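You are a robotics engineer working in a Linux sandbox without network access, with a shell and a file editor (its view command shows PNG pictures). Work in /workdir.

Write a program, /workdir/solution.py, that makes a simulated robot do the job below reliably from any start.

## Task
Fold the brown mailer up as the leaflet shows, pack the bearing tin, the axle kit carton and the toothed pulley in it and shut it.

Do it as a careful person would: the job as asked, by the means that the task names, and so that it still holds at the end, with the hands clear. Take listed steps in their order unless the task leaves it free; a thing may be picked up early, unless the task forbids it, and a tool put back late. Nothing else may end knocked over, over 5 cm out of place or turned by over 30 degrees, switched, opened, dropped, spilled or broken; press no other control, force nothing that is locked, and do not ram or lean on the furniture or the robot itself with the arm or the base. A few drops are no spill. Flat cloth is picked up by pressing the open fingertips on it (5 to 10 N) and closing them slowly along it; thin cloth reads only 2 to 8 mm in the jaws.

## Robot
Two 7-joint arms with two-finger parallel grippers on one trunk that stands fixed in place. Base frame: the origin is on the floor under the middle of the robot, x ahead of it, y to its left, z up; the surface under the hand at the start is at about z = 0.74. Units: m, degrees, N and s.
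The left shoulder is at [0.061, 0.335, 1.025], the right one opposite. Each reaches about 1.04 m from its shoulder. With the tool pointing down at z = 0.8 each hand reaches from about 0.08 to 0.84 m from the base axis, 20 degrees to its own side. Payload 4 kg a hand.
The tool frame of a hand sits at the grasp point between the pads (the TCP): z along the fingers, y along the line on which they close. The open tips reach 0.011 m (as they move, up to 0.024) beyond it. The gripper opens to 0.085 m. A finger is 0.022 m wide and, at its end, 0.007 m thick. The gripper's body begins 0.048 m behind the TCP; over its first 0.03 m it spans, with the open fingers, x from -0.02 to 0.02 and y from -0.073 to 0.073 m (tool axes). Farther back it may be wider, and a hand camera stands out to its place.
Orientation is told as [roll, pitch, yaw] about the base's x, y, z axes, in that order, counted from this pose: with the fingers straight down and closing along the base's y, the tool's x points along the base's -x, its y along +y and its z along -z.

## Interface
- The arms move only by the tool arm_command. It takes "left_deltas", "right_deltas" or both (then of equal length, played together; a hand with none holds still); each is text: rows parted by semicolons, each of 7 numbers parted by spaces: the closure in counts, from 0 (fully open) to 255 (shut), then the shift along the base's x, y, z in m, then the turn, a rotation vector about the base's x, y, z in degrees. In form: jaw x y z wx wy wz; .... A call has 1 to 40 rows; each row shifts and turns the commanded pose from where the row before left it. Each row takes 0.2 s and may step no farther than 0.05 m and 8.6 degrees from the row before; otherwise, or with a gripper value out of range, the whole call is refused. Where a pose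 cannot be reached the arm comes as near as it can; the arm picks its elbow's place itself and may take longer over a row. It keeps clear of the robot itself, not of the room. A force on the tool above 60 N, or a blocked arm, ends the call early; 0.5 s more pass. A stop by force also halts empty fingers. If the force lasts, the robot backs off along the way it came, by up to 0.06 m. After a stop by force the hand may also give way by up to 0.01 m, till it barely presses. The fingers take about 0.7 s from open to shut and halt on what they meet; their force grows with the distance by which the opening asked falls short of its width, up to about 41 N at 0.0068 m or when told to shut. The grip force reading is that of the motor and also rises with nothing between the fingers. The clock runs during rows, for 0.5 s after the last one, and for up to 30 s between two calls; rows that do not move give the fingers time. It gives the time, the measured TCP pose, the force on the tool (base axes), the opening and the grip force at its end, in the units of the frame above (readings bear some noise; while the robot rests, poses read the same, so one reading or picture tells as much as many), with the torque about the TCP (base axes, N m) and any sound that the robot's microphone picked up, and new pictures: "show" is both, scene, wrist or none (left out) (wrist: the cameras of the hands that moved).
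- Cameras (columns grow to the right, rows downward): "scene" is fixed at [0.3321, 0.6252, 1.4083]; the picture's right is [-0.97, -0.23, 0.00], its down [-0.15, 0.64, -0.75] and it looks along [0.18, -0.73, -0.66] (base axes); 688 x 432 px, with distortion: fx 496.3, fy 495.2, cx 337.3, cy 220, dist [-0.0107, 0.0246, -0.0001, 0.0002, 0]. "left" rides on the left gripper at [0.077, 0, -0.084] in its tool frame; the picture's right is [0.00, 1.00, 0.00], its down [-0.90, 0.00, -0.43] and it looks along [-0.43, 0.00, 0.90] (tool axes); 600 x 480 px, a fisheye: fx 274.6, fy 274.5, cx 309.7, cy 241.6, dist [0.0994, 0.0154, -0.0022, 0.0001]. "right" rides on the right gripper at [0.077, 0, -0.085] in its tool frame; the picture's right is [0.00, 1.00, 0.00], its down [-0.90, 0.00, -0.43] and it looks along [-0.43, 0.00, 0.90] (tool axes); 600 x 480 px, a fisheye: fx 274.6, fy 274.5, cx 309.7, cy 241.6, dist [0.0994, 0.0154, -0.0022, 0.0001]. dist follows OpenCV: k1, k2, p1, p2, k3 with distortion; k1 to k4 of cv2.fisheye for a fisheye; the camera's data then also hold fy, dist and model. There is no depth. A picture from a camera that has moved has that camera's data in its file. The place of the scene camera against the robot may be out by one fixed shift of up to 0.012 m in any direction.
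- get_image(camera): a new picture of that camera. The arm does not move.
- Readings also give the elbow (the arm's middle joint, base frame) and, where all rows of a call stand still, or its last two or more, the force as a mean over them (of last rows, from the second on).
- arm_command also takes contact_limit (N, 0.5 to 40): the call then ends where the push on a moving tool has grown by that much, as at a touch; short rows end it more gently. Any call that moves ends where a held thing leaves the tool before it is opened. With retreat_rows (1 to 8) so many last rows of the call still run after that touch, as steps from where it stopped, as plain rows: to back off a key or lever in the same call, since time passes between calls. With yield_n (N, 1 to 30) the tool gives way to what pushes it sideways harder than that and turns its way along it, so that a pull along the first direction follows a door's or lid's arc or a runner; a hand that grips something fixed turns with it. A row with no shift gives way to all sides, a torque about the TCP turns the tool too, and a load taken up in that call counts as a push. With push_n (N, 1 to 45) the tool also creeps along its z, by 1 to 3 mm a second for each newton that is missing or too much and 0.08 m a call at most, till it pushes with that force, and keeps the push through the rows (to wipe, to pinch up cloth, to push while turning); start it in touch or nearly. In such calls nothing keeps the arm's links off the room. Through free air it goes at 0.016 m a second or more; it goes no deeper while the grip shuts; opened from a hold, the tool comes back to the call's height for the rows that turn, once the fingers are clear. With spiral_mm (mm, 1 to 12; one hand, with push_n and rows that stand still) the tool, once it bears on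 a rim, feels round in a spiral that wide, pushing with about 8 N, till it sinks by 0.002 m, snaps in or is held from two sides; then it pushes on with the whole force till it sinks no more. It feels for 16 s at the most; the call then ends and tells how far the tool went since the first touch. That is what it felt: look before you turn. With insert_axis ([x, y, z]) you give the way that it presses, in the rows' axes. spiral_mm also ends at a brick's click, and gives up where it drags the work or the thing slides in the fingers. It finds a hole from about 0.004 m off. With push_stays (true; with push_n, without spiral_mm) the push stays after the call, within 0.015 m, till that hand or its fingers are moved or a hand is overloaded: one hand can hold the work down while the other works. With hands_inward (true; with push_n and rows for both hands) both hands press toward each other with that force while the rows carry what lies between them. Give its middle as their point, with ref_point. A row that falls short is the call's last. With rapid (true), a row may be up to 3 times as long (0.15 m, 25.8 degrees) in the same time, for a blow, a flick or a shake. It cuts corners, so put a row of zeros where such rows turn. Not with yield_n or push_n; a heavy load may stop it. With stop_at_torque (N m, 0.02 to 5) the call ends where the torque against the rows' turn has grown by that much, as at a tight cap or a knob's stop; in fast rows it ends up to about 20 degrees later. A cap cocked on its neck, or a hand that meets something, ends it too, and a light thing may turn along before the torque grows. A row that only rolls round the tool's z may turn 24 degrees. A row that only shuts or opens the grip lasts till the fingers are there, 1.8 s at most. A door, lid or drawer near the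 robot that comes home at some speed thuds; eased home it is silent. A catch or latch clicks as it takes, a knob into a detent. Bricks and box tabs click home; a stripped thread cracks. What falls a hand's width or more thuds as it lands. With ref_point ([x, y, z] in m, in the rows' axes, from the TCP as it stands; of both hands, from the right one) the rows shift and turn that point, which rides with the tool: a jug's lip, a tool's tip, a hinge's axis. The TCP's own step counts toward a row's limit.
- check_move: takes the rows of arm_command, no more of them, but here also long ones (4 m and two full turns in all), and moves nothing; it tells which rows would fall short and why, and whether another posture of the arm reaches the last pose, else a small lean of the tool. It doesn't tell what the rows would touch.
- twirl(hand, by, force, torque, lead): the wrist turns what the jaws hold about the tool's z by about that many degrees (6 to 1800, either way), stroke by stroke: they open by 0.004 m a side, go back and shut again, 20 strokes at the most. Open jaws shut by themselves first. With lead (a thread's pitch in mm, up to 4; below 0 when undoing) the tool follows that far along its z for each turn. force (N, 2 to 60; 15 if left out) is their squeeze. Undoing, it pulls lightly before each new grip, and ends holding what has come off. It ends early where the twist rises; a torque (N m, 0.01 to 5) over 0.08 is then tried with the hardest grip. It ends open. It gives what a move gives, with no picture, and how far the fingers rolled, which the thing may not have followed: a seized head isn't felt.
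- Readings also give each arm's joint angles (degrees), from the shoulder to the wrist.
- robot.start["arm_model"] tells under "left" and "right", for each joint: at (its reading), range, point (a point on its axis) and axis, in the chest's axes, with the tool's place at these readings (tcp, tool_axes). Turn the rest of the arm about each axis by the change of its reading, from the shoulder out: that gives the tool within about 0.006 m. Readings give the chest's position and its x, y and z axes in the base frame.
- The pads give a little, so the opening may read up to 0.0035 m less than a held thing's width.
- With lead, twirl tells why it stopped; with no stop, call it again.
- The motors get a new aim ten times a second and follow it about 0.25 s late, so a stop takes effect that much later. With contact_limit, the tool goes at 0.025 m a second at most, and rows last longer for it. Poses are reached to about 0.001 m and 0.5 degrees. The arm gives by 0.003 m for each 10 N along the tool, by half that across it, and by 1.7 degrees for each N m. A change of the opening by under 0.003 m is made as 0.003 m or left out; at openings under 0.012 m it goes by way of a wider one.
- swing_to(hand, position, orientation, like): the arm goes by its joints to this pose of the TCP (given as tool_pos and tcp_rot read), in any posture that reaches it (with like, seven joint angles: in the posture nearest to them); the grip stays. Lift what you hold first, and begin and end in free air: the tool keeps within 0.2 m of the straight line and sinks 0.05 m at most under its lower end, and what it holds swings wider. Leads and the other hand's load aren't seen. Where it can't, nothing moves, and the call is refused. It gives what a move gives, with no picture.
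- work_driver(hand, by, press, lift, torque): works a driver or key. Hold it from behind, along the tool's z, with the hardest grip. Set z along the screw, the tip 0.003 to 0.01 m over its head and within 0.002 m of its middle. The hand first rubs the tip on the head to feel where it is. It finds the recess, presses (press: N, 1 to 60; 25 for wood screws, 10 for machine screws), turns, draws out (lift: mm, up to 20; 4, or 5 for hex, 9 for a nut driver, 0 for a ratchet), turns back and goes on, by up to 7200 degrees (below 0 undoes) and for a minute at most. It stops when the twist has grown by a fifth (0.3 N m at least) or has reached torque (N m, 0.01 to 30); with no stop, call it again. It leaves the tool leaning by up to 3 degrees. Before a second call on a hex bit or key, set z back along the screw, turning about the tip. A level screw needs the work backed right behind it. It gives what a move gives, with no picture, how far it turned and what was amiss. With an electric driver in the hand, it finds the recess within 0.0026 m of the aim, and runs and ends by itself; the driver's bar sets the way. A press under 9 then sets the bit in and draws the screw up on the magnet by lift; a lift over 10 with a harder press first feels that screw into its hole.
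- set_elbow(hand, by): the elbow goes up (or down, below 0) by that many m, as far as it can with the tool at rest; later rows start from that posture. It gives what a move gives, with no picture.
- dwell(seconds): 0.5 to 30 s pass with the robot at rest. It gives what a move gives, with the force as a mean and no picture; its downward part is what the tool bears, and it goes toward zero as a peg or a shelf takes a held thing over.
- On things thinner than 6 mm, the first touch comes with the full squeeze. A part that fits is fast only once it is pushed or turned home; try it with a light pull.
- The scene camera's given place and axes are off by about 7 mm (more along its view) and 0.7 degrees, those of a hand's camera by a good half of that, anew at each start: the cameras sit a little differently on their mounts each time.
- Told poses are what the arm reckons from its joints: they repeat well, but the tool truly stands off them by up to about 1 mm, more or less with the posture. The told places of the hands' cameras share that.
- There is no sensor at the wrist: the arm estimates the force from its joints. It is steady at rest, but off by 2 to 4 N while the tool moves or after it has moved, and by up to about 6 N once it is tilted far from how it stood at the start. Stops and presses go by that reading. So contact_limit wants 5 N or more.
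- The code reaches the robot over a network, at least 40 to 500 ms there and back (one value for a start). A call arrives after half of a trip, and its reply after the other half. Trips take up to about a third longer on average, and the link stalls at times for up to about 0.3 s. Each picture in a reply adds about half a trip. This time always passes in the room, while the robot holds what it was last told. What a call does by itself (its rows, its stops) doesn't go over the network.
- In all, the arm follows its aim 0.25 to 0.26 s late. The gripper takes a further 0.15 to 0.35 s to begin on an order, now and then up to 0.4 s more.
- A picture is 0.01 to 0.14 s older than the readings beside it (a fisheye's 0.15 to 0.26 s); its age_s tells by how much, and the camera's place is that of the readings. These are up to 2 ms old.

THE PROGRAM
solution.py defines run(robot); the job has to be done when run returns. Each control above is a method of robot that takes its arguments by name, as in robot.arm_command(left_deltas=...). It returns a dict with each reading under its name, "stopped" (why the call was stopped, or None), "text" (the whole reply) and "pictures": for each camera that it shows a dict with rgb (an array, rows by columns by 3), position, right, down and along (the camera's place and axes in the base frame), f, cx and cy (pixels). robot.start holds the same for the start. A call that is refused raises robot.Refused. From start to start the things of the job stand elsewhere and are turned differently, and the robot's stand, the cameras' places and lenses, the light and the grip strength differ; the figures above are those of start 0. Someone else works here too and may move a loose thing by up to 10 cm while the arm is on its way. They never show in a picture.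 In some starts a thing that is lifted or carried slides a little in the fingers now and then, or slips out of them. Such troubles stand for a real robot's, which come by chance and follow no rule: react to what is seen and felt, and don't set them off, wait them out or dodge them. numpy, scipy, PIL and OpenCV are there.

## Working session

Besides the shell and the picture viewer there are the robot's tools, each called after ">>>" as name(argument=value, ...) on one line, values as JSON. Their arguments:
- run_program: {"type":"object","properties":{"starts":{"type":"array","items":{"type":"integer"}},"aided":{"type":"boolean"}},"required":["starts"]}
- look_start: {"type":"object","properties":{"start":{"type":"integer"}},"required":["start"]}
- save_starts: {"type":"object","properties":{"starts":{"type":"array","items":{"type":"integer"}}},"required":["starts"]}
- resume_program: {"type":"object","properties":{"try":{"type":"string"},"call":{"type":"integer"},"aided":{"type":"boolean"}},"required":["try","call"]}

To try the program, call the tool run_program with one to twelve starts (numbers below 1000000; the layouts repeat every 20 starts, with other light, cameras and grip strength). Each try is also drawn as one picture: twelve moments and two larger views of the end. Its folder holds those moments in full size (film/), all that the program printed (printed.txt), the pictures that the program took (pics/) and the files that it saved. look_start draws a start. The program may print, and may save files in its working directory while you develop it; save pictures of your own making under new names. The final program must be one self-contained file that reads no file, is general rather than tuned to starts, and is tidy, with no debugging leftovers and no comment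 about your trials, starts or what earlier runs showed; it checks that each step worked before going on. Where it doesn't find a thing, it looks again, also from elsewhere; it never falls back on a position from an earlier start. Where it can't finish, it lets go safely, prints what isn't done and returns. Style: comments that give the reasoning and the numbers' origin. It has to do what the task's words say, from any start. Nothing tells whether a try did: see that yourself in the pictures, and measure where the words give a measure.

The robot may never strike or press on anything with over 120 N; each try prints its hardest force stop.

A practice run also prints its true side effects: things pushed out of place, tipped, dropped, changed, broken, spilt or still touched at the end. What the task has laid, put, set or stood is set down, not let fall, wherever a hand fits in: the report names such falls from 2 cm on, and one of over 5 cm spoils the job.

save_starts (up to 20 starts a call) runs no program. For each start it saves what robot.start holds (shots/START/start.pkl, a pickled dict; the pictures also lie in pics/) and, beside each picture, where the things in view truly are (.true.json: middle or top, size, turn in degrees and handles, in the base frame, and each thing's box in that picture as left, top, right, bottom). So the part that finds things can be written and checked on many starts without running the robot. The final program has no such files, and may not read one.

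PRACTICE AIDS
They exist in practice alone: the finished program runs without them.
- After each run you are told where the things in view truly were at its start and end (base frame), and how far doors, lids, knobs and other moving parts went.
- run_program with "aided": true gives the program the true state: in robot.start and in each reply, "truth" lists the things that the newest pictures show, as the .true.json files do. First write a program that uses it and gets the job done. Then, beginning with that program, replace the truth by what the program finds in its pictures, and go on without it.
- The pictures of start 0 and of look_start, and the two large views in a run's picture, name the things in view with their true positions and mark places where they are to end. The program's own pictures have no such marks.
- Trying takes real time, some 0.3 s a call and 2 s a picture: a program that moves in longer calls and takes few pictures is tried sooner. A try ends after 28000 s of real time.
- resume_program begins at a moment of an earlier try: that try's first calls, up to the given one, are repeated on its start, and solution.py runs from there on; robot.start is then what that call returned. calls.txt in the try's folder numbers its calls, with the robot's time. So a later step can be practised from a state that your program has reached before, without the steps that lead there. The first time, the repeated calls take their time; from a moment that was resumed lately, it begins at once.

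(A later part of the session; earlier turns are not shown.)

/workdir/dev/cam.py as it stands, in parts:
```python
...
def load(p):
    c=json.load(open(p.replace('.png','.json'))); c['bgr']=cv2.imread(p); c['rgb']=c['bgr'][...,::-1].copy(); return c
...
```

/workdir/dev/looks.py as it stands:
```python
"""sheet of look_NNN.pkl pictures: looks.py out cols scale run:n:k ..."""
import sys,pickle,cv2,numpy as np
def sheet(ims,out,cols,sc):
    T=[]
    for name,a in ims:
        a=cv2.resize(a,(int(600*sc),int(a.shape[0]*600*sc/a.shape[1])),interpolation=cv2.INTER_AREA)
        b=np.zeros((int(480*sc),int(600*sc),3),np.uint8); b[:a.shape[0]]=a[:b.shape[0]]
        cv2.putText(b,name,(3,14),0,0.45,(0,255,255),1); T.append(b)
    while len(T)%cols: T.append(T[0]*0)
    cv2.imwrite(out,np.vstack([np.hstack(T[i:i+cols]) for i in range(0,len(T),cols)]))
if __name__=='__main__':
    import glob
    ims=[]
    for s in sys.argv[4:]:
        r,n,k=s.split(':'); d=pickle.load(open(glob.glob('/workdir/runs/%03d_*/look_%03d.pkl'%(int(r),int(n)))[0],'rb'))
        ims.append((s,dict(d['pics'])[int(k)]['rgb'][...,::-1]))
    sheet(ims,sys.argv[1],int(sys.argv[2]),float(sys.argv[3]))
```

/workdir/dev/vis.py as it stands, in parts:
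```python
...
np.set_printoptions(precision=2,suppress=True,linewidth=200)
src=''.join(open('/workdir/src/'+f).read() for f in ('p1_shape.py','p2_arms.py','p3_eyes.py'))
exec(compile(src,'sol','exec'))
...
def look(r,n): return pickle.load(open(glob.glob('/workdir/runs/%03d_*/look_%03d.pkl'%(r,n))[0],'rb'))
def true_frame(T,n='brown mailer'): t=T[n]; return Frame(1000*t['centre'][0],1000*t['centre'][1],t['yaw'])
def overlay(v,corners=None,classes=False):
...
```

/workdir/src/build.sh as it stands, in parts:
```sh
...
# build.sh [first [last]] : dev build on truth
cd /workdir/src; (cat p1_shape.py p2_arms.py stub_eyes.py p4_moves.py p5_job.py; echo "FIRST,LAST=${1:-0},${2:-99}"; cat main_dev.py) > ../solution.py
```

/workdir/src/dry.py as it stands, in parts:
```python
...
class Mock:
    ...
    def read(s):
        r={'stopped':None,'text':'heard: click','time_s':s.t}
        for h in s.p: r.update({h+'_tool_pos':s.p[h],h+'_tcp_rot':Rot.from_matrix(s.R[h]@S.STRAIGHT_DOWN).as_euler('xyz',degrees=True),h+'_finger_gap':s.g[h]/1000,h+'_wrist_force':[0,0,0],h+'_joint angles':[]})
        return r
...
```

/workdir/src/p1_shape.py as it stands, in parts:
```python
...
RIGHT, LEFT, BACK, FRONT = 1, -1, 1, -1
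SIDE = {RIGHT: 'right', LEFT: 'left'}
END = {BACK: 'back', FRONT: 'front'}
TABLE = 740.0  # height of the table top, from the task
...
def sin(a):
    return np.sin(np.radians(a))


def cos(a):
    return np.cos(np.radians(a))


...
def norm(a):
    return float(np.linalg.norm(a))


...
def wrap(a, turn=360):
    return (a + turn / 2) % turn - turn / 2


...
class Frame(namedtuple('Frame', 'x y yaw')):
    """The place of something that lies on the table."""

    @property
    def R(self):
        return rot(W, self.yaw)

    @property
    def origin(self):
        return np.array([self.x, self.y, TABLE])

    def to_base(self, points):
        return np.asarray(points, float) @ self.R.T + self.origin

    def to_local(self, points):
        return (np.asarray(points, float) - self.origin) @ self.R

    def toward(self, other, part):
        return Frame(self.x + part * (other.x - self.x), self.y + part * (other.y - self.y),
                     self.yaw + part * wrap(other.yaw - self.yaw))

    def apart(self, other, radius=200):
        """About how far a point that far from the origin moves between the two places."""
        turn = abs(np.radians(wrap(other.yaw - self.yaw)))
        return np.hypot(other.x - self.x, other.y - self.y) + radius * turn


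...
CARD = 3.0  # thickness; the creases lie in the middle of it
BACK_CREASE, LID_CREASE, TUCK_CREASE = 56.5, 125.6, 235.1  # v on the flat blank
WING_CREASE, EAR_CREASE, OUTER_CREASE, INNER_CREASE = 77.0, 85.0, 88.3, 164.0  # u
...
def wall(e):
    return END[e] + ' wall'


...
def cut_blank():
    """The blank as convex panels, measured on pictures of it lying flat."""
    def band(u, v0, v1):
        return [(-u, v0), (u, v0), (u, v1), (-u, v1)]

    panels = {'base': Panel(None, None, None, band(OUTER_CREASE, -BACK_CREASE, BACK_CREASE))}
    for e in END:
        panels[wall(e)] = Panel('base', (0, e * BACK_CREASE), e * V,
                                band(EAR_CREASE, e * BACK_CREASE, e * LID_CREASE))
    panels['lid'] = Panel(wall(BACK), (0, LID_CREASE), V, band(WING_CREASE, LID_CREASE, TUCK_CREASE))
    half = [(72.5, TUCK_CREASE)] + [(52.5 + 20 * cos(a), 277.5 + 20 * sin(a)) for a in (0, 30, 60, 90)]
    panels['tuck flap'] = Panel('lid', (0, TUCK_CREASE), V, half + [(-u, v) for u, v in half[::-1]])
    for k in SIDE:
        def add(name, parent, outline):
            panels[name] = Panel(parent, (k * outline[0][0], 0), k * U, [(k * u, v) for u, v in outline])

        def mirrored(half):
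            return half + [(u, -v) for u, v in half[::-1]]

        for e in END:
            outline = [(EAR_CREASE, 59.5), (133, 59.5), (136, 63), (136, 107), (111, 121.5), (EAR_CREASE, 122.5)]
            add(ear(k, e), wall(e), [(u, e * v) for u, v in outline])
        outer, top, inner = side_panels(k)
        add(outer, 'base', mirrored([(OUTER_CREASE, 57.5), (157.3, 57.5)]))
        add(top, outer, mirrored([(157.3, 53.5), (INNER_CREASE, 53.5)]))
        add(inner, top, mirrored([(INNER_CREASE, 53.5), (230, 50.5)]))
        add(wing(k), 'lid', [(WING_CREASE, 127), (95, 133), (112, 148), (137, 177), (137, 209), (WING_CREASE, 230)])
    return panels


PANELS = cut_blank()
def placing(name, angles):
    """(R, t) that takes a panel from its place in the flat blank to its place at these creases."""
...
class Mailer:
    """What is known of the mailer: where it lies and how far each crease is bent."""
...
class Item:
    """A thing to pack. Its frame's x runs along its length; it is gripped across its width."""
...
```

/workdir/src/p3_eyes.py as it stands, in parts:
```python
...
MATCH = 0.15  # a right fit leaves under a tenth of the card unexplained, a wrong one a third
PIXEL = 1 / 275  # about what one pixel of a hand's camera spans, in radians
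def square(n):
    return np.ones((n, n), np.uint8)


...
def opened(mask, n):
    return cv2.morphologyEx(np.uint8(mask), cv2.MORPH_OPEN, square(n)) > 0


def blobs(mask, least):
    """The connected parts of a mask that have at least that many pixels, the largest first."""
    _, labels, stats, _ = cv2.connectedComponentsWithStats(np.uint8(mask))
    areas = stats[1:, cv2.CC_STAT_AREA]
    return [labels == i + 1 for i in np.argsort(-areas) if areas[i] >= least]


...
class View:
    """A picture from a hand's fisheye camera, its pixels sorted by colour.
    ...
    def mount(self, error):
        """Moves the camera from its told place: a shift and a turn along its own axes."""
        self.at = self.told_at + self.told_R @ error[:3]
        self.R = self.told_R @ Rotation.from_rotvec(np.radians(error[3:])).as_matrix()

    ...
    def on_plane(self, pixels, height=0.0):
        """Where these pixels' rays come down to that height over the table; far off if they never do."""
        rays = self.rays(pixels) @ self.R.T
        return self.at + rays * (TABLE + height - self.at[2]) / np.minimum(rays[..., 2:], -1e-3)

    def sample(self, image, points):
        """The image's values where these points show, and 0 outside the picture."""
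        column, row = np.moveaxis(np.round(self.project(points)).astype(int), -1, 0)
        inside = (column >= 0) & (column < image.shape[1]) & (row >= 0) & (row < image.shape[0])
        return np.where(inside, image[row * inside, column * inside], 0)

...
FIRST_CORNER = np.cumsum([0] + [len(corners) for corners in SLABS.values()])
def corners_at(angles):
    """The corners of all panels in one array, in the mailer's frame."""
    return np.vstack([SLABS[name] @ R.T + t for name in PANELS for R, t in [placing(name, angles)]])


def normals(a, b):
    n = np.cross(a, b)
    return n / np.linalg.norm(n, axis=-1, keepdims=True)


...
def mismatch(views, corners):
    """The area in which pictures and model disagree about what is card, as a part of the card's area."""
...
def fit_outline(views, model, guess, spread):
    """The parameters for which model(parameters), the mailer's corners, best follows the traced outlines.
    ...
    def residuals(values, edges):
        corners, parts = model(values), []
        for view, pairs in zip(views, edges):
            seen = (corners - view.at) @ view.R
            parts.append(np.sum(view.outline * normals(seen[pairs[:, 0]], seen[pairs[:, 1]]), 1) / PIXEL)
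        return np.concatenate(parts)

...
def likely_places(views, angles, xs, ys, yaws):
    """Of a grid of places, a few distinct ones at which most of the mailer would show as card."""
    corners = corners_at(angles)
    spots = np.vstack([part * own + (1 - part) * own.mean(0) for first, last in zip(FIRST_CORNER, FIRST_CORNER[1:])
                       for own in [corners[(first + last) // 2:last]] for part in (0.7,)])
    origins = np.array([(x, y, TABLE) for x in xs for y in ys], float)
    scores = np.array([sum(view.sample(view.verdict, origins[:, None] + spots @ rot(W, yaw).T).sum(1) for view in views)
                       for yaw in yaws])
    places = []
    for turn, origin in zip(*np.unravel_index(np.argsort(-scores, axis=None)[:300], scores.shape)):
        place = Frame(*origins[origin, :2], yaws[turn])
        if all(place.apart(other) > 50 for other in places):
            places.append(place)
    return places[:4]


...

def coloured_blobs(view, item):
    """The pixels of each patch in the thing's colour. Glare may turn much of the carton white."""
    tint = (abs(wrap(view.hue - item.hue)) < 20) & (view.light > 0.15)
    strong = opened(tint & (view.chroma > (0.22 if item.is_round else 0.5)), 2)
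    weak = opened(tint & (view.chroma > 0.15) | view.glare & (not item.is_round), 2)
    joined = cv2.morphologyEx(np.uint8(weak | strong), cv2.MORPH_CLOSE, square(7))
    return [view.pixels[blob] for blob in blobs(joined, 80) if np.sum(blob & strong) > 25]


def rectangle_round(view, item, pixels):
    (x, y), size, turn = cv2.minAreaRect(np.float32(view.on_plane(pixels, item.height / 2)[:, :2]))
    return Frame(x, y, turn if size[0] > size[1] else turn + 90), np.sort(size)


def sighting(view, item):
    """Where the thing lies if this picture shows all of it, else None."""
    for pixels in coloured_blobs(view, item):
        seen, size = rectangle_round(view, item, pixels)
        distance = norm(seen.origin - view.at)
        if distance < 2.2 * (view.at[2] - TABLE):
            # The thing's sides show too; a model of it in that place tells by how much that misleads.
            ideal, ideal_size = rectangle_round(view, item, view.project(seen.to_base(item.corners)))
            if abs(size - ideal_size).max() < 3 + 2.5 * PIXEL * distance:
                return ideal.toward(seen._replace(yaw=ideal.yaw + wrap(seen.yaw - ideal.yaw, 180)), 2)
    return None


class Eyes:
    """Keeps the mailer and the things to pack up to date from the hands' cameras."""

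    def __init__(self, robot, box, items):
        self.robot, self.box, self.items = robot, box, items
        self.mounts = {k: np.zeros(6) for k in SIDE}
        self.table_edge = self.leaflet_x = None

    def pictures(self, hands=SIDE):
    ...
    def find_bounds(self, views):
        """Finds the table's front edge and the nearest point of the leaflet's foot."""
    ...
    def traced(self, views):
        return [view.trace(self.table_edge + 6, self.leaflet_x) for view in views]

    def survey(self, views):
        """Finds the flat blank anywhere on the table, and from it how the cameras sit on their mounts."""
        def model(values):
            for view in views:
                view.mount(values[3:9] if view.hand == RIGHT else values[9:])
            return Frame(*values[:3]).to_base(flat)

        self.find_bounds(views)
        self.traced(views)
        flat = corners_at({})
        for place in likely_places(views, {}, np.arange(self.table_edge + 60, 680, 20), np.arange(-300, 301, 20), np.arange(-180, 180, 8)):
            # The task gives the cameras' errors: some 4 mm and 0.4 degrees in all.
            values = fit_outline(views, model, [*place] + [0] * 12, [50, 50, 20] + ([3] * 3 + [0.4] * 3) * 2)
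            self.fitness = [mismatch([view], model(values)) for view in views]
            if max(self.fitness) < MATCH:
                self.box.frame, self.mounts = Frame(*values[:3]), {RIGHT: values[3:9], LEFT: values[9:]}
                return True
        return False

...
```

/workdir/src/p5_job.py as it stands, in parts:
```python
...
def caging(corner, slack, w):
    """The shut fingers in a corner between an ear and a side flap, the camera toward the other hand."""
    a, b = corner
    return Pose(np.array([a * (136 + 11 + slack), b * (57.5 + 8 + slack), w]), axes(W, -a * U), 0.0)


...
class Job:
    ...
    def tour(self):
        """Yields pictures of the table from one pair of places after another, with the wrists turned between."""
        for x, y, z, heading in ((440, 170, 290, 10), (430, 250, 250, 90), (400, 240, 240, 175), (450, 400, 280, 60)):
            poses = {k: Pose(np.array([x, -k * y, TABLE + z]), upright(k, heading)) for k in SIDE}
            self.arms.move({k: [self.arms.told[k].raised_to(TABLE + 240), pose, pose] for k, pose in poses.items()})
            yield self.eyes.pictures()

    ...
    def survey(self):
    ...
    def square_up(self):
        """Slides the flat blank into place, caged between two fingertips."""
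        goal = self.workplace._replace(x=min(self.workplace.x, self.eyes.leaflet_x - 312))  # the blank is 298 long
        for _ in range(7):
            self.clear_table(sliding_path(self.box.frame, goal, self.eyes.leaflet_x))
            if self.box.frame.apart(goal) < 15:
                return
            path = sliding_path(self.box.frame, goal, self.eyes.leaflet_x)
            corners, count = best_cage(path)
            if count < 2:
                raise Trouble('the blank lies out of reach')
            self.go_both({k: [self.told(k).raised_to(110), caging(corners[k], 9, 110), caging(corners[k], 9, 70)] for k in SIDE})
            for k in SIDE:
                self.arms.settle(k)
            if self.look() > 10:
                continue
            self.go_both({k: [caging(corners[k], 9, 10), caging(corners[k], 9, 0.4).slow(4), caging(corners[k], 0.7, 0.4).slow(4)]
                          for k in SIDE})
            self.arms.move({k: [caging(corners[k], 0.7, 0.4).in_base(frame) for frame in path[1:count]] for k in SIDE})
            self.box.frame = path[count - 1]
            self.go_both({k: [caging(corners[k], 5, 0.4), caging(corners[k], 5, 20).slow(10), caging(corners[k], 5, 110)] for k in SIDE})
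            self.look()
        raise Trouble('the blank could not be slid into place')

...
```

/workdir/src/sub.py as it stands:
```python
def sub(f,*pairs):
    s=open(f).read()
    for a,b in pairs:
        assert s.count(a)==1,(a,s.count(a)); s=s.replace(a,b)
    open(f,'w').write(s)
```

View /tmp/a.png

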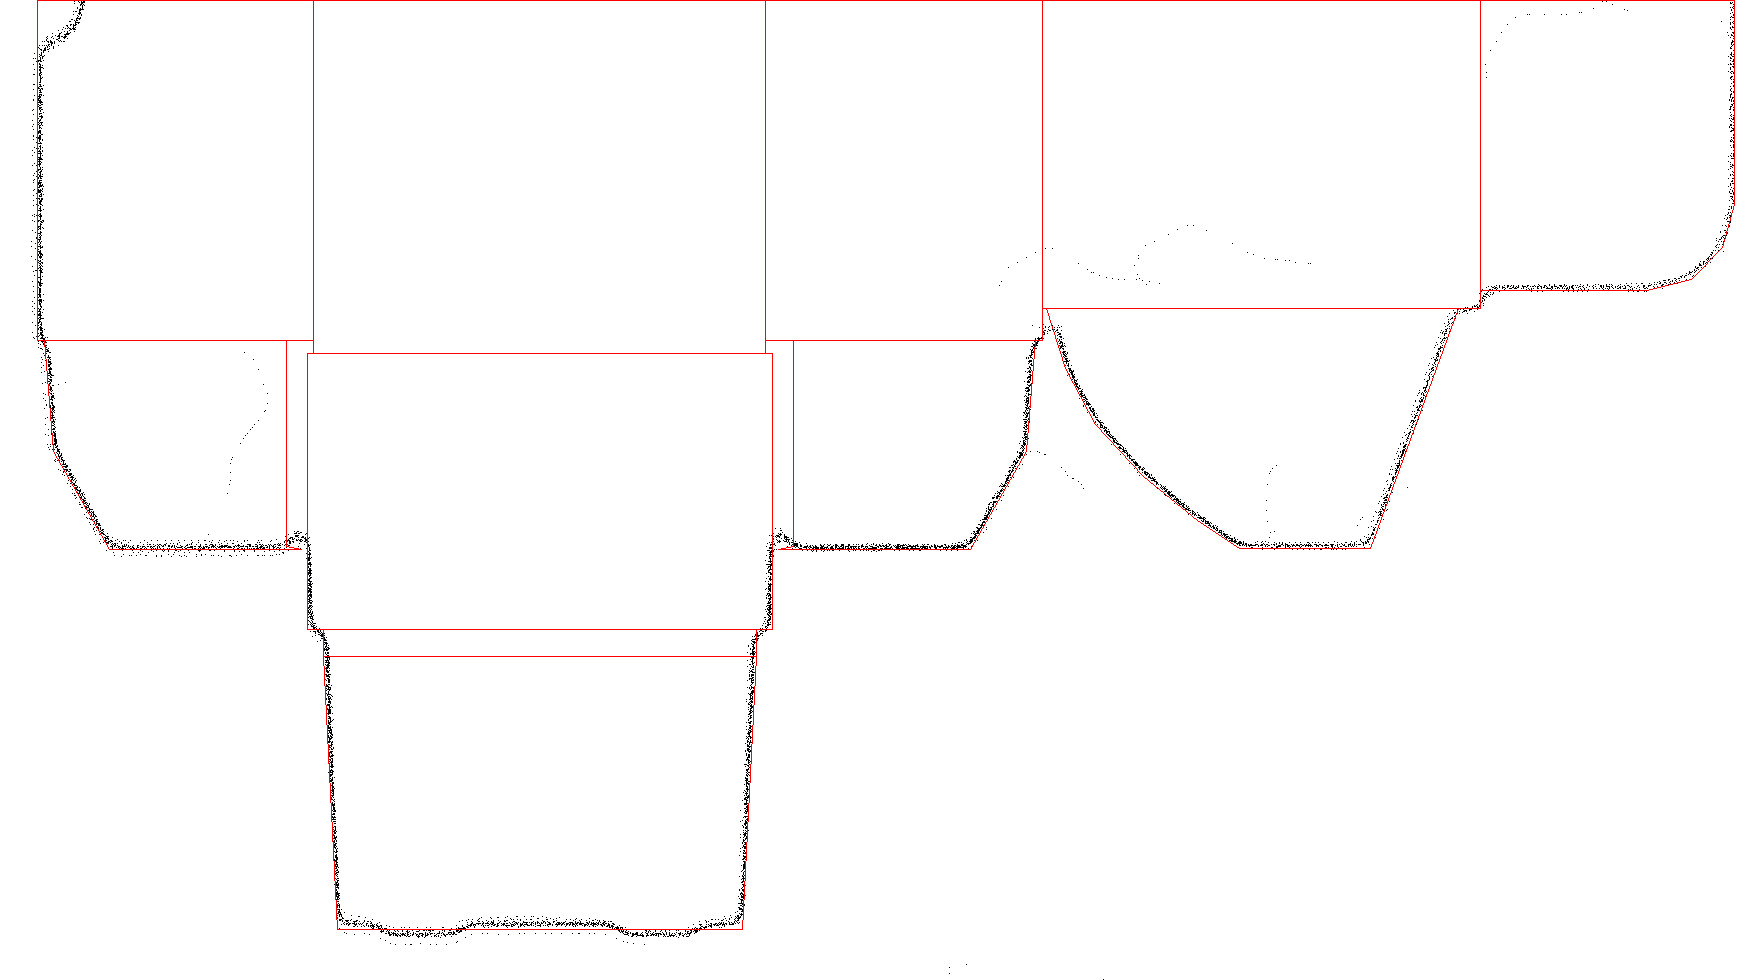

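```bash
cd /workdir/src; python3 - <<'E'
from sub import sub
sub('p1_shape.py',
("half = [(72.5, TUCK_CREASE)] + [(52.5 + 20 * cos(a), 277.5 + 20 * sin(a)) for a in (0, 30, 60, 90)]","half = [(72.7, TUCK_CREASE)] + [(51 + 21.7 * cos(a), 276.9 + 21.7 * sin(a)) for a in (0, 30, 60, 90)]"),
("[(EAR_CREASE, 59.5), (133, 59.5), (136, 63), (136, 107), (111, 121.5), (EAR_CREASE, 122.5)]","[(EAR_CREASE, 59.5), (137.3, 59.5), (137.3, 107.7), (113, 121.6), (EAR_CREASE, 124)]"),
("[(OUTER_CREASE, 57.5), (157.3, 57.5)]","[(OUTER_CREASE, 58.2), (157.3, 58.2)]"),
("[(157.3, 53.5), (INNER_CREASE, 53.5)]","[(157.3, 54), (INNER_CREASE, 54)]"),
("[(INNER_CREASE, 53.5), (230, 50.5)]","[(INNER_CREASE, 54), (232.3, 50.7)]"),
("""[(WING_CREASE, 127), (95, 133), (112, 148), (137, 177), (137, 209), (WING_CREASE, 230)])""","""[(WING_CREASE, 126.7), (92, 131.4), (106, 139), (119, 151), (137, 174.5), (137, 208), (WING_CREASE, 229.5)])"""),
('''
    @property
    def corners(self):
        if self.is_round:
            outline = [(cos(a), sin(a)) for a in range(0, 360, 10)]
        else:
            outline = [(1, 1), (-1, 1), (-1, -1), (1, -1)]
        return np.array([(a * self.length / 2, b * self.width / 2, w) for w in (0, self.height) for a, b in outline])
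''',''))
sub('p5_job.py',("a * (136 + 11 + slack), b * (57.5 + 8 + slack)","a * (137.3 + 11 + slack), b * (58.2 + 8 + slack)"))
s=open('p5_job.py').read().replace("0.7, 0.4)","1.5, 0.4)"); open('p5_job.py','w').write(s)
s=open('p3_eyes.py').read()
a,b=s.index('def rectangle_round'),s.index('class Eyes')
s=s[:a]+'''def sighting(view, item):
    """Where the thing lies if this picture shows all of its top, else None.

    Its shaded sides may or may not pass for its colour, so it is placed by the edges of its top
    that face away from the camera.
    """
    for pixels in coloured_blobs(view, item):
        points = view.on_plane(pixels, item.height)
        (x, y), size, yaw = cv2.minAreaRect(np.float32(points[:, :2]))
        away = np.array([x, y, TABLE]) - view.at
        frame = Frame(x, y, np.degrees(np.arctan2(away[1], away[0])) if item.is_round else yaw + 90 * (size[0] < size[1]))
        local, slant = frame.to_local(points)[:, :2], (away @ frame.R)[:2] / -away[2]
        half, allowed = np.array([item.length, item.width]) / 2, 3 + 2 * PIXEL * norm(away)
        extra = local.max(0) - local.min(0) - 2 * half
        if norm(slant) < 2 and all(extra > -allowed) and all(extra < allowed + item.height * abs(slant)):
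            middle = (local.max(0) + local.min(0) + extra * np.clip(4 * slant, -1, 1)) / 2
            return Frame(*frame.to_base([*middle, 0])[:2], frame.yaw)
    return None


'''+s[b:]
s=s.replace("([3] * 3 + [0.4] * 3) * 2","[4, 4, 8, 0.3, 0.3, 0.3] * 2").replace("some 4 mm and 0.4 degrees in all.","some 4 mm, more along the view, and 0.4 degrees in all.")
s=s.replace("""            parts.append(np.sum(view.outline * normals(seen[pairs[:, 0]], seen[pairs[:, 1]]), 1) / PIXEL)""","""            # The traced outline runs 0.7 pixels inside the card's true edge.
            parts.append(np.sum(view.outline * normals(seen[pairs[:, 0]], seen[pairs[:, 1]]), 1) / PIXEL + 0.7)""")
s=s.replace("""[part * own + (1 - part) * own.mean(0) for first, last in zip(FIRST_CORNER, FIRST_CORNER[1:])
                       for own in [corners[(first + last) // 2:last]] for part in (0.7,)])""","""[0.7 * own + 0.3 * own.mean(0) for first, last in zip(FIRST_CORNER, FIRST_CORNER[1:])
                       for own in [corners[(first + last) // 2:last]]])""")
open('p3_eyes.py','w').write(s)
E
cd ..; cat > /tmp/v1.py <<'E'
exec(open('/workdir/dev/vis.py').read())
ITEMS=lambda:[Item('axle kit carton', 84, 34, -84), Item('bearing tin', 49, 49, 132), Item('toothed pulley', 51, 51, 56)]
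for n in (21,22,23,24,25,26,30):
    d=tour(n); t0=time.time(); views=[View(k,p,np.zeros(6)) for k,p in d['pics'] if k]
    e=Eyes(None,Mailer(),ITEMS()); ok=e.survey(views); F=true_frame(d['T'])
    print(n,ok,e.table_edge,e.leaflet_x,ok and np.array(e.box.frame)-F,e.mounts[1],e.mounts[-1])
    for i in e.items:
        T=true_frame(d['T'],i.name); print('  ',i.name[:2],*['%4.1f %4.1f|'%(f.x-T.x,f.y-T.y) if f else '    -    |' for v in views for f in [sighting(v,i)]],end='\n' if i.name[0]=='t' else '')
E
python3 /tmp/v1.py; python3 - <<'E'
import pickle,glob
for f in sorted(glob.glob('/workdir/runs/028*/look_*.pkl')):
    d=pickle.load(open(f,'rb')); print(f[-7:-4],d['tag'].replace('withdraw','wd'),len(d['pics']),end='; ')
E
grep -h edge runs/023*/printed.txt; ls runs/023*/ | head -20
```

```text
21 True 232.0 788.0 [ 0.07 -0.42 -0.4 ] [ 0.6  -1.97  6.85  0.16 -0.11  0.53] [ 1.39 -0.73 -1.14  0.08  0.18 -0.22]
   ax  1.3 -0.1|     -    | -2.5 -4.4|     -    |  0.7 -3.4| -0.8 22.5|   be     -    |  2.4  2.6|  2.2 -9.5|  1.0 -1.7|  5.0 -19.1| -1.0  2.8|   to  1.0  2.4|  2.0  1.6| -0.4 -0.6| -2.5 -4.5|  1.3 -1.1| -1.3  3.3|
22 True 240.0 748.0 [ 1.22 -0.72 -0.27] [ 4.13  0.55  3.11  0.22 -0.26 -0.11] [ 0.29  1.74 -4.01 -0.12  0.22  0.05]
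   ax  1.7  1.3|     -    | -3.0 -4.2| -5.4 -7.3| -0.5 -3.2| -1.6  7.3|   be     -    |  2.3  2.7|  1.1 -7.3|  0.5 -2.5|     -    |  0.6 -3.5|   to  1.6  1.6|     -    |  0.6 -1.4| -1.7 -8.2|  2.4 -1.1| -0.8 13.5|
23 True 340.0 828.0 [ 0.15 -2.09  0.32] [ 4.29  3.77 -2.42  0.24  0.18  0.2 ] [ 0.63 -1.82 13.14 -0.11  0.32  0.3 ]
   ax  1.7 -0.6|  2.4 -3.2| -4.4 -3.7| -2.4 -11.8|  0.4 -2.8| -0.6 -2.2|   be  2.0 -0.7|  2.6  0.2| -0.3 -9.4|  0.8 -5.2|     -    |     -    |   to -0.1  0.1|  2.7 -0.1| -1.7 -3.8| -0.3  1.1|     -    | -1.1  3.1|
24 True 192.0 696.0 [-1.09 -0.61  0.49] [ 0.04 -0.45 -6.8   0.16  0.06  0.02] [ 0.16  0.7  -1.92 -0.11  0.32  0.07]
   ax -2.5  0.4|  0.3 -2.7| -4.1 -3.1| -5.1 -6.8|     -    | -3.4 -3.0|   be     -    | -1.0  2.1|  0.3 -8.3| -1.6 -3.0|     -    |     -    |   to -0.7 -0.4|  1.9  1.5| -0.1 -3.5| -1.5 -2.2|  0.9 -3.4| -0.7  0.8|
25 True 276.0 780.0 [-1.15 -1.45 -0.01] [ 9.09  2.79  8.98 -0.14  0.07 -0.05] [ -0.27  -1.66 -12.35  -0.19  -0.63  -0.1 ]
   ax  0.6 -3.2|  8.3 25.6| -6.9 -4.5| -4.9 -10.4| -2.5 -4.4| -3.2 -4.8|   be -0.4 -0.1|  0.7  2.7|     -    | -2.0 -3.2|     -    |     -    |   to -1.5 -0.1|  0.9  1.0| -1.6 -3.1| -3.3 -3.6| -1.4 -4.1| -3.3  2.2|
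26 False 336.0 772.0 False [0. 0. 0. 0. 0. 0.] [0. 0. 0. 0. 0. 0.]
   ax  0.8  3.7|     -    | -3.8  6.5|     -    |     -    |     -    |   be     -    |  8.0 -3.0|  7.7 -36.5|  1.3 -6.9|  4.8 -29.8| -0.7 -6.9|   to -7.8  2.6| -10.7 27.0| -8.6  7.9|     -    |     -    | -23.1 54.2|
30 True 288.0 792.0 [-0.05  0.53  0.25] [-0.76 -3.02 -2.5   0.12 -0.15 -0.45] [-2.36 -0.42  1.73  0.29 -0.23 -0.05]
   ax  1.6  0.0|  0.3 -1.0| -2.8 -4.5| -7.4  8.5|  0.6 -3.7| -4.8  5.5|   be     -    |  2.0  2.3|  0.0 -7.0| -0.3 -1.4|     -    |     -    |   to  0.6  2.8|  2.3  3.3| -0.3 -0.8| -0.1  1.7|  0.4 -1.1| -1.2  4.9|
000  3; 001 hold_down 3; 002 true_back_wall 3; 003 roll_side 3; 004 take_front_wall<roll_side 3; 005 roll_side 3; 006 roll_side 3; 007 roll_side 3; 008 take_front_wall<roll_side 3; 009 roll_side 3; 010 roll_side 3; 011 follow_item<pick 1; 012 pack 3; 013 pack 3; 014 sees_inside<pack 3; 015 follow_item<pick 1; 016 pack 3; 017 pack 3; 018 sees_inside<pack 3; 019 tour<search 3; 020 follow_item<pick 1; 021 pack 3; 022 pack 3; 023 sees_inside<pack 3; 024 follow_item<pick 1; 025 pack 3; 026 pack 3; 027 sees_inside<pack 3; 028 tour<search 3; 029 follow_item<pick 1; 030 pack 3; 031 pack 3; 032 sees_inside<pack 3; 033 shut 3; 034 shut 3; 035 shut 3; 036 shut 3; 037 shut 3; 038 close_lid<shut 3; 039 close_lid<shut 3; 040 close_lid<shut 3; 041 close_lid<shut 3; 042 close_lid<shut 3; 043 close_lid<shut 3; 044 close_lid<shut 3; 045 close_lid<shut 3; 046 close_lid<shut 3; calls.txt
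film
film.png
pics
printed.txt
solution.py
```

```bash
cd /workdir/src; python3 - <<'E'
from sub import sub
s=open('p3_eyes.py').read()
a,b=s.index('def coloured_blobs'),s.index('def sighting')
s=s[:a]+'''def coloured_blobs(view, item):
    """The pixels of each patch in the thing's colour. Glare may turn much of the carton pale or white."""
    tint = (abs(wrap(view.hue - item.hue)) < 20) & (view.light > 0.15)
    strong = opened(tint & (view.chroma > (0.18 if item.is_round else 0.5)), 2)
    if strong.sum() < 25:
        return []
    patch = tint & (view.chroma > 0.45 * np.median(view.chroma[strong]))  # about halfway across a blurred edge
    if not item.is_round:
        patch |= opened(tint & (view.chroma > 0.12) & (view.light > 1.1) | view.glare, 3)
    joined = cv2.morphologyEx(np.uint8(opened(patch, 2)), cv2.MORPH_CLOSE, square(7))
    return [view.pixels[blob] for blob in blobs(joined, 80) if np.sum(blob & strong) > 25]


'''+s[b:]
s=s.replace("if norm(slant) < 2 and all","whole = (pixels.min(0) > 2).all() and (pixels.max(0) < view.pixels[-1, -1] - 2).all()\n        if whole and norm(slant) < 1.4 and all")
open('p3_eyes.py','w').write(s)
E
cd ..; python3 /tmp/v1.py | grep ax; cat > /tmp/v4.py <<'E'
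exec(open('/workdir/dev/vis.py').read())
d=tour(26); views=[View(k,p,np.zeros(6)) for k,p in d['pics'] if k]
e=Eyes(None,Mailer(),[]); e.find_bounds(views); e.traced(views); print(true_frame(d['T']),likely_places(views,{},np.arange(e.table_edge + 60, 680, 20), np.arange(-300, 301, 20), np.arange(-180, 180, 8)))
e.survey(views); print(e.fitness)
for v in views: v.mount(np.zeros(6))
sheet([('',overlay(v,true_frame(d['T']).to_base(corners_at({})),True)) for v in views],'/tmp/a.png',3,0.7)
E
python3 /tmp/v4.py
```

```text
   ax  1.9  1.4|     -    |  1.0 -2.0|     -    |  1.9 -2.1|     -    |   be     -    |  2.4  2.6|     -    |  2.6 -3.2|     -    | -0.5  1.7|   to  0.5  3.0|  1.8  6.1|  0.4  0.3| -1.3 -0.5|  1.4 -1.1|     -    |
   ax  1.8  1.2|     -    |  0.3 -1.1|     -    |  1.8 -1.7|     -    |   be     -    |  2.4  1.6|     -    |  1.4 -3.6|     -    |  1.6 -4.9|   to  0.7  1.5|     -    |  2.1  0.4|     -    |  2.5  0.0|     -    |
   ax  0.6  0.1|  2.1  1.4| -2.2 -3.2| -1.4 -7.0|  0.2 -3.3| -1.0  3.8|   be  1.8 -0.7|  2.3 -0.4|     -    |  1.3 -6.5|     -    |     -    |   to -1.6  1.0|  1.5  2.1| -1.2 -2.7|     -    |     -    |     -    |
   ax -1.6  1.3|  2.2  2.3| -0.4 -2.8| -1.4 -1.0|     -    |     -    |   be     -    | -1.0  2.0|     -    | -0.6 -3.8|     -    |     -    |   to -0.7 -0.1|  1.9  4.3|  2.2 -2.5| -0.5  0.1|  1.4 -3.5|     -    |
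   ax -0.3 -1.2|     -    | -2.6 -3.8| -3.4 -4.4| -0.8 -3.9|     -    |   be     -    |  0.6  2.2|     -    | -1.6 -3.9|     -    |     -    |   to -2.7  0.1|  0.3  5.1| -0.8 -2.9| -2.8 -1.5| -1.6 -3.8| -3.0  5.5|
   ax  0.1  4.4|     -    | -2.4  9.7|     -    |     -    |     -    |   be     -    |  8.0 -3.1|  7.6 -37.7|  1.8 -7.5|     -    | -0.9 -7.3|   to -8.1  2.2|     -    | -8.7  9.6|     -    |     -    |     -    |
   ax  1.2  1.3|  1.6  2.8| -0.5 -1.6|     -    |  1.1 -2.1|     -    |   be     -    |  1.4  2.2|     -    |  0.2 -2.6|     -    |     -    |   to -0.9  3.0|  1.8  5.6|  0.1  0.4|     -    |  0.1 -0.8|     -    |
Frame(x=514.0, y=-91.0, yaw=-119.0) [Frame(x=np.float64(636.0), y=np.float64(-100.0), yaw=np.int64(140)), Frame(x=np.float64(536.0), y=np.float64(-180.0), yaw=np.int64(-4)), Frame(x=np.float64(576.0), y=np.float64(-220.0), yaw=np.int64(12)), Frame(x=np.float64(596.0), y=np.float64(-60.0), yaw=np.int64(124))]
[np.float64(0.27936507936507937), np.float64(0.27045769764216365), np.float64(0.26831785345717235), np.float64(0.27714285714285714), np.float64(0.2448512585812357), np.float64(0.3153526970954357)]
```

View /tmp/a.png

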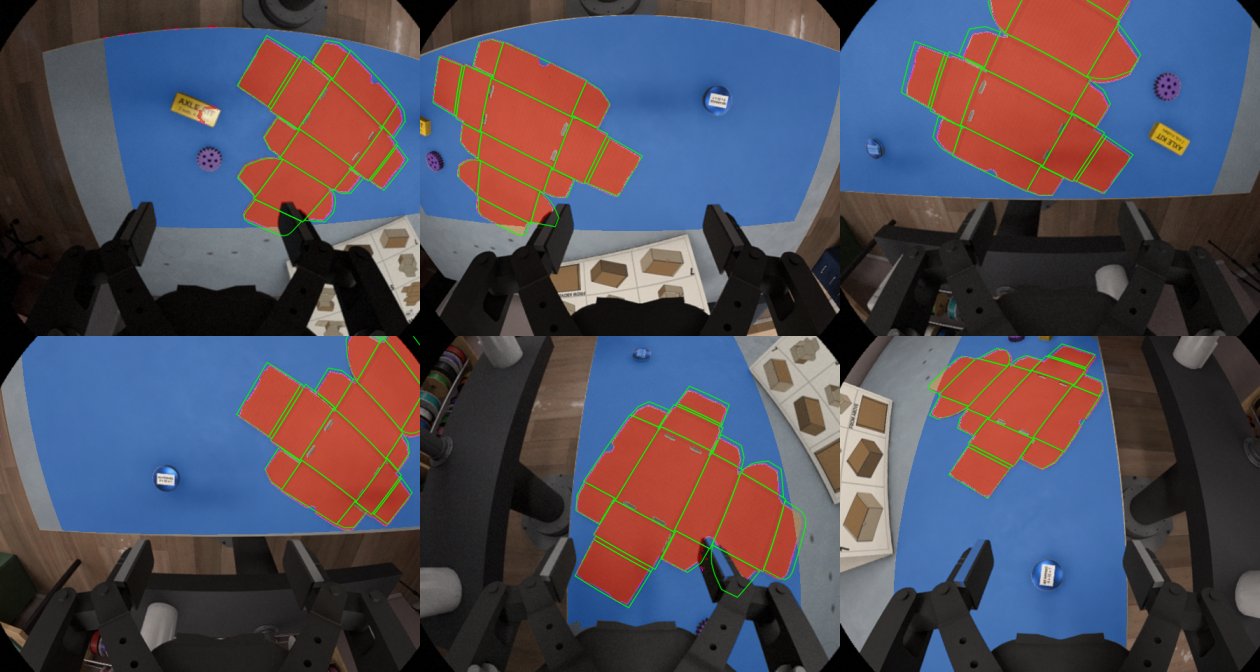

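```bash
cd /workdir; cat > /tmp/v4.py <<'E'
exec(open('/workdir/dev/vis.py').read())
d=tour(26); views=[View(k,p,np.zeros(6)) for k,p in d['pics'] if k]
e=Eyes(None,Mailer(),[]); e.find_bounds(views); e.traced(views)
corners=corners_at({})
spots = np.vstack([0.7 * own + 0.3 * own.mean(0) for first, last in zip(FIRST_CORNER, FIRST_CORNER[1:]) for own in [corners[(first + last) // 2:last]]])
for F in (true_frame(d['T']),Frame(516,-100,-116),Frame(516,-80,-124),Frame(636,-100,140),Frame(536,-180,-4)):
    print(len(spots),[int(v.sample(v.verdict,F.to_base(spots)).sum()) for v in views])
print(views[0].verdict.dtype,np.unique(views[0].verdict))
E
python3 /tmp/v4.py; grep -n "def likely_places" -A16 src/p3_eyes.py
```

```text
84 [55, 76, 56, 69, 49, 72]
84 [48, 57, 44, 54, 34, 50]
84 [35, 57, 40, 56, 41, 58]
84 [48, 55, 46, 56, 45, 51]
84 [48, 54, 44, 53, 45, 52]
int8 [-1  0  1]
184:def likely_places(views, angles, xs, ys, yaws):
185-    """Of a grid of places, a few distinct ones at which most of the mailer would show as card."""
186-    corners = corners_at(angles)
187-    spots = np.vstack([0.7 * own + 0.3 * own.mean(0) for first, last in zip(FIRST_CORNER, FIRST_CORNER[1:])
188-                       for own in [corners[(first + last) // 2:last]]])
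189-    origins = np.array([(x, y, TABLE) for x in xs for y in ys], float)
190-    scores = np.array([sum(view.sample(view.verdict, origins[:, None] + spots @ rot(W, yaw).T).sum(1) for view in views)
191-                       for yaw in yaws])
192-    places = []
193-    for turn, origin in zip(*np.unravel_index(np.argsort(-scores, axis=None)[:300], scores.shape)):
194-        place = Frame(*origins[origin, :2], yaws[turn])
195-        if all(place.apart(other) > 50 for other in places):
196-            places.append(place)
197-    return places[:4]
198-
199-
200-# ---------------------------------------------------------------- the things to pack in pictures
```

```bash
cd /workdir/src; python3 - <<'E'
s=open('p3_eyes.py').read()
a,b=s.index('def likely_places'),s.index('    origins = np.array([(x, y, TABLE)')
s=s[:a]+'''def lattice(panel):
    outline = np.float32(panel.outline)
    return np.reshape([(u, v, CARD) for u in range(-220, 221, 22) for v in range(-110, 290, 22)
                       if cv2.pointPolygonTest(outline, (u, v), False) > 0], (-1, 3))


def likely_places(views, angles, xs, ys, yaws):
    """Of a grid of places, a few distinct ones at which most of the mailer would show as card."""
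    spots = np.vstack([lattice(panel) @ R.T + t for name, panel in PANELS.items() for R, t in [placing(name, angles)]])
'''+s[b:]
s=s.replace("likely_places(views, {}, np.arange","likely_places(views[-2:], {}, np.arange")
s+='''
    def match(self, views, frame, creases):
        """The mailer's place and creases that best fit the pictures, from a guess of the place."""
        def corners(frame, angles):
            return frame.to_base(corners_at(angles))

        def refined(frame, angles):
            values = fit_outline(views, lambda values: corners(Frame(*values[:3]), {**angles, **dict(zip(spread, values[3:]))}),
                                 [*frame] + [angles[name] for name in spread], [20, 20, 10, *spread.values()])
            return Frame(*values[:3]), {**angles, **dict(zip(spread, values[3:]))}

        angles = self.box.angles
        spread = dict.fromkeys(creases, 10)
        if angles[wall(BACK)] > 30:  # the lid is up in the air, where it may have been brushed
            spread = {**dict.fromkeys(['lid', 'tuck flap', *map(wing, SIDE), *map(wall, END)], 2), **spread}
        frame, angles = refined(frame, angles)
        for name in creases:  # a crease may be too far off for the fit to find it
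            def cost(angle):
                return mismatch(views, corners(frame, {**angles, name: angle})) + abs(angle - angles[name]) / 1e4

            best = min([angles[name], *range(-20, 131, 8)], key=cost)
            if best != angles[name]:
                frame, angles = refined(frame, {**angles, name: best})
        return mismatch(views, corners(frame, angles)), frame, angles

    def follow_mailer(self, views, creases):
        """Updates the mailer's place and these creases. If it isn't where it was, 15 cm around are searched."""
        self.traced(views)
        x, y, yaw = self.box.frame
        best = self.match(views, self.box.frame, creases)
        if best[0] > MATCH / 3:
            around = np.arange(-150, 151, 12)
            for place in likely_places(views, self.box.angles, x + around, y + around, yaw + np.arange(-48, 49, 6))[:2]:
                best = min(best, self.match(views, place, creases), key=lambda found: found[0])
        self.fitness = best[0]
        if best[0] > MATCH:
            return False
        self.box.frame = best[1]
        self.box.angles.update(best[2])
        return True
'''
open('p3_eyes.py','w').write(s)
E
cd ..; python3 /tmp/v1.py | grep -v ax | cut -c1-60; ls runs/023*/pics | wc -l; ls runs/023*/pics | head -12; cat runs/023*/pics/$(ls runs/023*/pics | grep 'right.json' | head -1) | head -c 700; cut -c1-150 runs/023*/printed.txt | head -60
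```

```text
21 True 232.0 788.0 [ 0.07 -0.42 -0.4 ] [ 0.6  -1.97  6.85  
22 True 240.0 748.0 [ 1.22 -0.72 -0.27] [ 4.13  0.55  3.11  
23 True 340.0 828.0 [ 0.15 -2.09  0.32] [ 4.29  3.77 -2.42  
24 True 192.0 696.0 [-1.09 -0.61  0.49] [ 0.04 -0.45 -6.8   
25 True 276.0 780.0 [-1.15 -1.45 -0.01] [ 9.09  2.79  8.98 -
26 True 336.0 772.0 [-1.73 -0.84 -0.48] [ 1.18 -0.31 -9.89  
30 True 288.0 792.0 [-0.05  0.53  0.25] [-0.76 -3.02 -2.5   
138
000_left.json
000_left.png
000_right.json
000_right.png
000_scene.json
000_scene.png
002_right.json
002_right.png
003_left.json
003_left.png
006_right.json
006_right.png
{"position": [0.4, -0.261, 1.0804], "right": [0.003, 1.0, 0.0026], "down": [0.9025, -0.0038, 0.4306], "along": [0.4306, 0.0011, -0.9025], "f": 274.6, "cx": 309.7, "cy": 241.6, "fy": 274.5, "dist": [0.0994, 0.0154, -0.0022, 0.0001], "model": "fisheye", "age_s": 0.208}== 0 find the things t=0
== 1 lay the blank square t=10
== 2 raise the back wall t=54
== 3 raise the front wall t=130
== 4 fold the right ears in t=205
== 5 fold the left ears in t=276
== 6 roll the right side wall in t=379
side 2.9 -14.650103742696672 
TROUBLE the tabs of the right side wall did not click home [[-52.2, 54.6, -63.9, 111.4, 3.8, 38.3, 88.8], [-53.5, 56.4, -65.7, 110.8, 6.3, 39.7, 86.9]
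```

```bash
cd /workdir; cat >> dev/vis.py <<'E'
import json
from PIL import Image
ITEMS=lambda:[Item('axle kit carton', 84, 34, -84), Item('bearing tin', 49, 49, 132), Item('toothed pulley', 51, 51, 56)]
def short(k): return ''.join(w[0] for w in k.split()).upper() if ' ' in k else k
def runpics(r):
    out=[]
    for f in sorted(glob.glob(glob.glob('/workdir/runs/%s*'%r)[0]+'/pics/*t.json')):
        p=json.load(open(f)); p['rgb']=np.array(Image.open(f[:-4]+'png').convert('RGB')); out.append((1 if 'right' in f[-11:] else -1,p,f.split('/')[-1][:3]))
    return out
E
cat > /tmp/v5.py <<'E'
exec(open('/workdir/dev/vis.py').read())
P=runpics('023'); print([p[2] for p in P])
e=Eyes(None,Mailer(),ITEMS()); print(e.survey([View(k,p,np.zeros(6)) for k,p,_ in P[2:8]]),e.box.frame,e.mounts,e.table_edge,e.leaflet_x)
rng=np.random.default_rng(0); ims=[]
for n in range(47):
    d=look(28,n); views=[View(k,p,e.mounts[k]) for k,p in d['pics'] if k]; F=true_frame(d['T'])
    if len(views)==1:
        print(n,[(i.name[:2],'%.1f %.1f %.1f'%(f.x-T.x,f.y-T.y,wrap(f.yaw-T.yaw,180)*(not i.is_round))) for i in e.items for f in [sighting(views[0],i)] for T in [true_frame(d['T'],i.name)] if f]); continue
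    A={k:d['T'][k]['now'] for k in PANELS if k in d['T']}; cr=[wall(1),wall(-1),'lid']
    e.box.angles=dict.fromkeys(PANELS,0.); e.box.angles.update(A)
    for c in cr: e.box.angles[c]+=rng.normal()*6
    e.box.frame=Frame(*(np.array(F)+rng.normal(size=3)*[4,4,2])); t0=time.time(); ok=e.follow_mailer(views,cr)
    print(n,d['tag'][:9],ok,'%.3f'%e.fitness,(np.array(e.box.frame)-F).round(1),' '.join('%s=%d%+.0f'%(short(k),A[k],e.box.angles[k]-A[k]) for k in A if abs(e.box.angles[k]-A[k])>1.5),'%.1fs'%(time.time()-t0))
    if n in(0,4,12,33,38,46): ims+=[(str(n),overlay(v,e.box.frame.to_base(corners_at(e.box.angles)))) for v in views[:1]]
sheet(ims,'/tmp/a.png',3,0.85)
E
python3 /tmp/v5.py
```

```text
['000', '000', '002', '003', '006', '007', '009', '010', '013', '020', '023', '031', '034', '035', '040', '041', '044', '045', '047', '048', '052', '053', '072', '073', '078', '079', '082', '083', '085', '086', '090', '091', '110', '111', '116', '117', '119', '120', '123', '124', '132', '133', '134', '135', '143', '144', '147', '148', '152', '153', '160', '161', '162', '163', '171', '172', '177', '178', '184', '185', '187', '188', '191', '192', '213', '214', '215', '216']
True Frame(x=np.float64(463.1455890825862), y=np.float64(14.155488304718231), yaw=np.float64(-85.81396811931977)) {1: array([-1.44, -2.06,  4.31,  0.07,  0.05, -0.06]), -1: array([-0.14, -2.68, -4.01, -0.23,  0.34, -0.02])} 292.0 816.0
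0  True 0.015 [ 0.9 -1.3  0.1]  1.6s
1 hold_down True 0.012 [ 0.7 -0.8  0. ]  1.7s
2 true_back True 0.011 [ 0.6 -0.7  0.4]  1.7s
3 roll_side True 0.010 [ 0.2 -1.2  0.4]  1.6s
4 take_fron True 0.000 [ 0.3 -1.   0.3]  1.2s
5 roll_side True 0.012 [-1.3 -0.  -0.4] lid=7-3 1.6s
6 roll_side True 0.000 [ 1.  -0.5  0.3] BW=83+4 FW=83+7 1.4s
7 roll_side True 0.000 [ 1.  -0.4  0.4] BW=83+5 FW=83+7 1.2s
8 take_fron True 0.000 [-0.4 -0.2 -0.2] BW=83+4 lid=7+2 1.4s
9 roll_side True 0.014 [ 0.3 -0.6  0.2] BW=83+2 lid=7+13 RLW=0+2 1.3s
10 roll_side True 0.000 [-0.3 -1.5  0.8] BW=83+5 FW=85+5 1.2s
11 [('ax', '0.1 0.1 0.5'), ('to', '1.3 -0.8 0.0')]
12 pack True 0.001 [-1.  -0.2  0. ] lid=5+2 1.4s
13 pack True 0.000 [ 0.4 -1.8  0.2]  1.4s
14 sees_insi True 0.000 [ 0.4 -1.7  0.2]  1.2s
15 [('be', '-0.4 -0.6 -0.0')]
16 pack True 0.000 [ 0.8 -2.  -0.4]  1.4s
17 pack True 0.000 [ 0.6 -1.7  0.1]  1.1s
18 sees_insi True 0.000 [ 0.6 -1.7  0.1]  1.2s
19 tour<sear True 0.000 [ 1.5 -0.8 -0.3] FW=90-2 lid=5+2 TF=0-2 1.1s
20 [('be', '-0.8 -1.4 0.0')]
21 pack True 0.000 [ 0.7 -2.  -0.3]  1.4s
22 pack True 0.000 [ 0.5 -1.5 -0. ]  1.4s
23 sees_insi True 0.000 [ 0.5 -1.5  0. ] lid=5+2 1.4s
24 [('to', '1.3 -1.3 0.0')]
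25 pack True 0.019 [ 0.6 -0.6 -0.6] BW=89-2 LLW=4+4 1.2s
26 pack True 0.000 [ 0.6 -1.6  0. ]  1.1s
27 sees_insi True 0.000 [ 0.6 -1.7 -0. ] lid=5+2 1.4s
28 tour<sear True 0.000 [ 1.7 -0.7 -0.4] FW=90-3 lid=5+2 TF=0-2 1.1s
29 [('to', '0.1 0.6 -0.0')]
30 pack True 0.000 [ 0.6 -0.5 -0.5] lid=5+2 1.2s
31 pack True 0.000 [ 0.3 -1.7  0. ]  1.2s
32 sees_insi True 0.000 [ 0.3 -1.7  0. ]  1.2s
33 shut True 0.000 [ 0.3 -1.7 -0. ]  1.5s
34 shut True 0.043 [-1.3 -7.4 -0.2] BW=89-3 FW=90-2 lid=5+4 TF=0+5 RLW=0+2 LLW=4-5 1.8s
35 shut False 0.194 [-0.8 -1.7  1. ] FW=90-6 lid=4+4 3.8s
36 shut False 0.550 [-1.9 -7.8 -2.6] BW=89-3 FW=90+8 lid=4+2 3.8s
37 shut False 0.219 [ 6.6 -5.1 -1.2] BW=89+7 lid=4-2 5.0s
38 close_lid True 0.011 [-3.  -1.2 -0.8] BW=91-2 lid=38+4 1.9s
39 close_lid True 0.003 [ 0.1 -3.4 -0. ] BW=91-4 lid=42+6 TF=111-4 RLW=97-5 1.7s
40 close_lid True 0.002 [-0.2 -1.3  0.1] BW=91+2 FW=90+15 lid=63-3 LLW=172+10 1.2s
41 close_lid True 0.001 [ 0.8 -1.2 -0.1] lid=64+2 TF=105-4 1.7s
42 close_lid True 0.008 [ 0.9 -0.8 -0.5] FW=89+4 1.5s
43 close_lid True 0.000 [ 0.6 -0.8 -0.5]  1.4s
44 close_lid True 0.000 [ 1.2 -0.4 -0.2] lid=87-5 1.6s
45 close_lid True 0.000 [ 1.2 -0.2 -0.2] lid=91+5 1.4s
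46 close_lid True 0.000 [ 0.8 -0.3 -0.2] FW=89+12 lid=91-8 TF=88-5 2.0s
```

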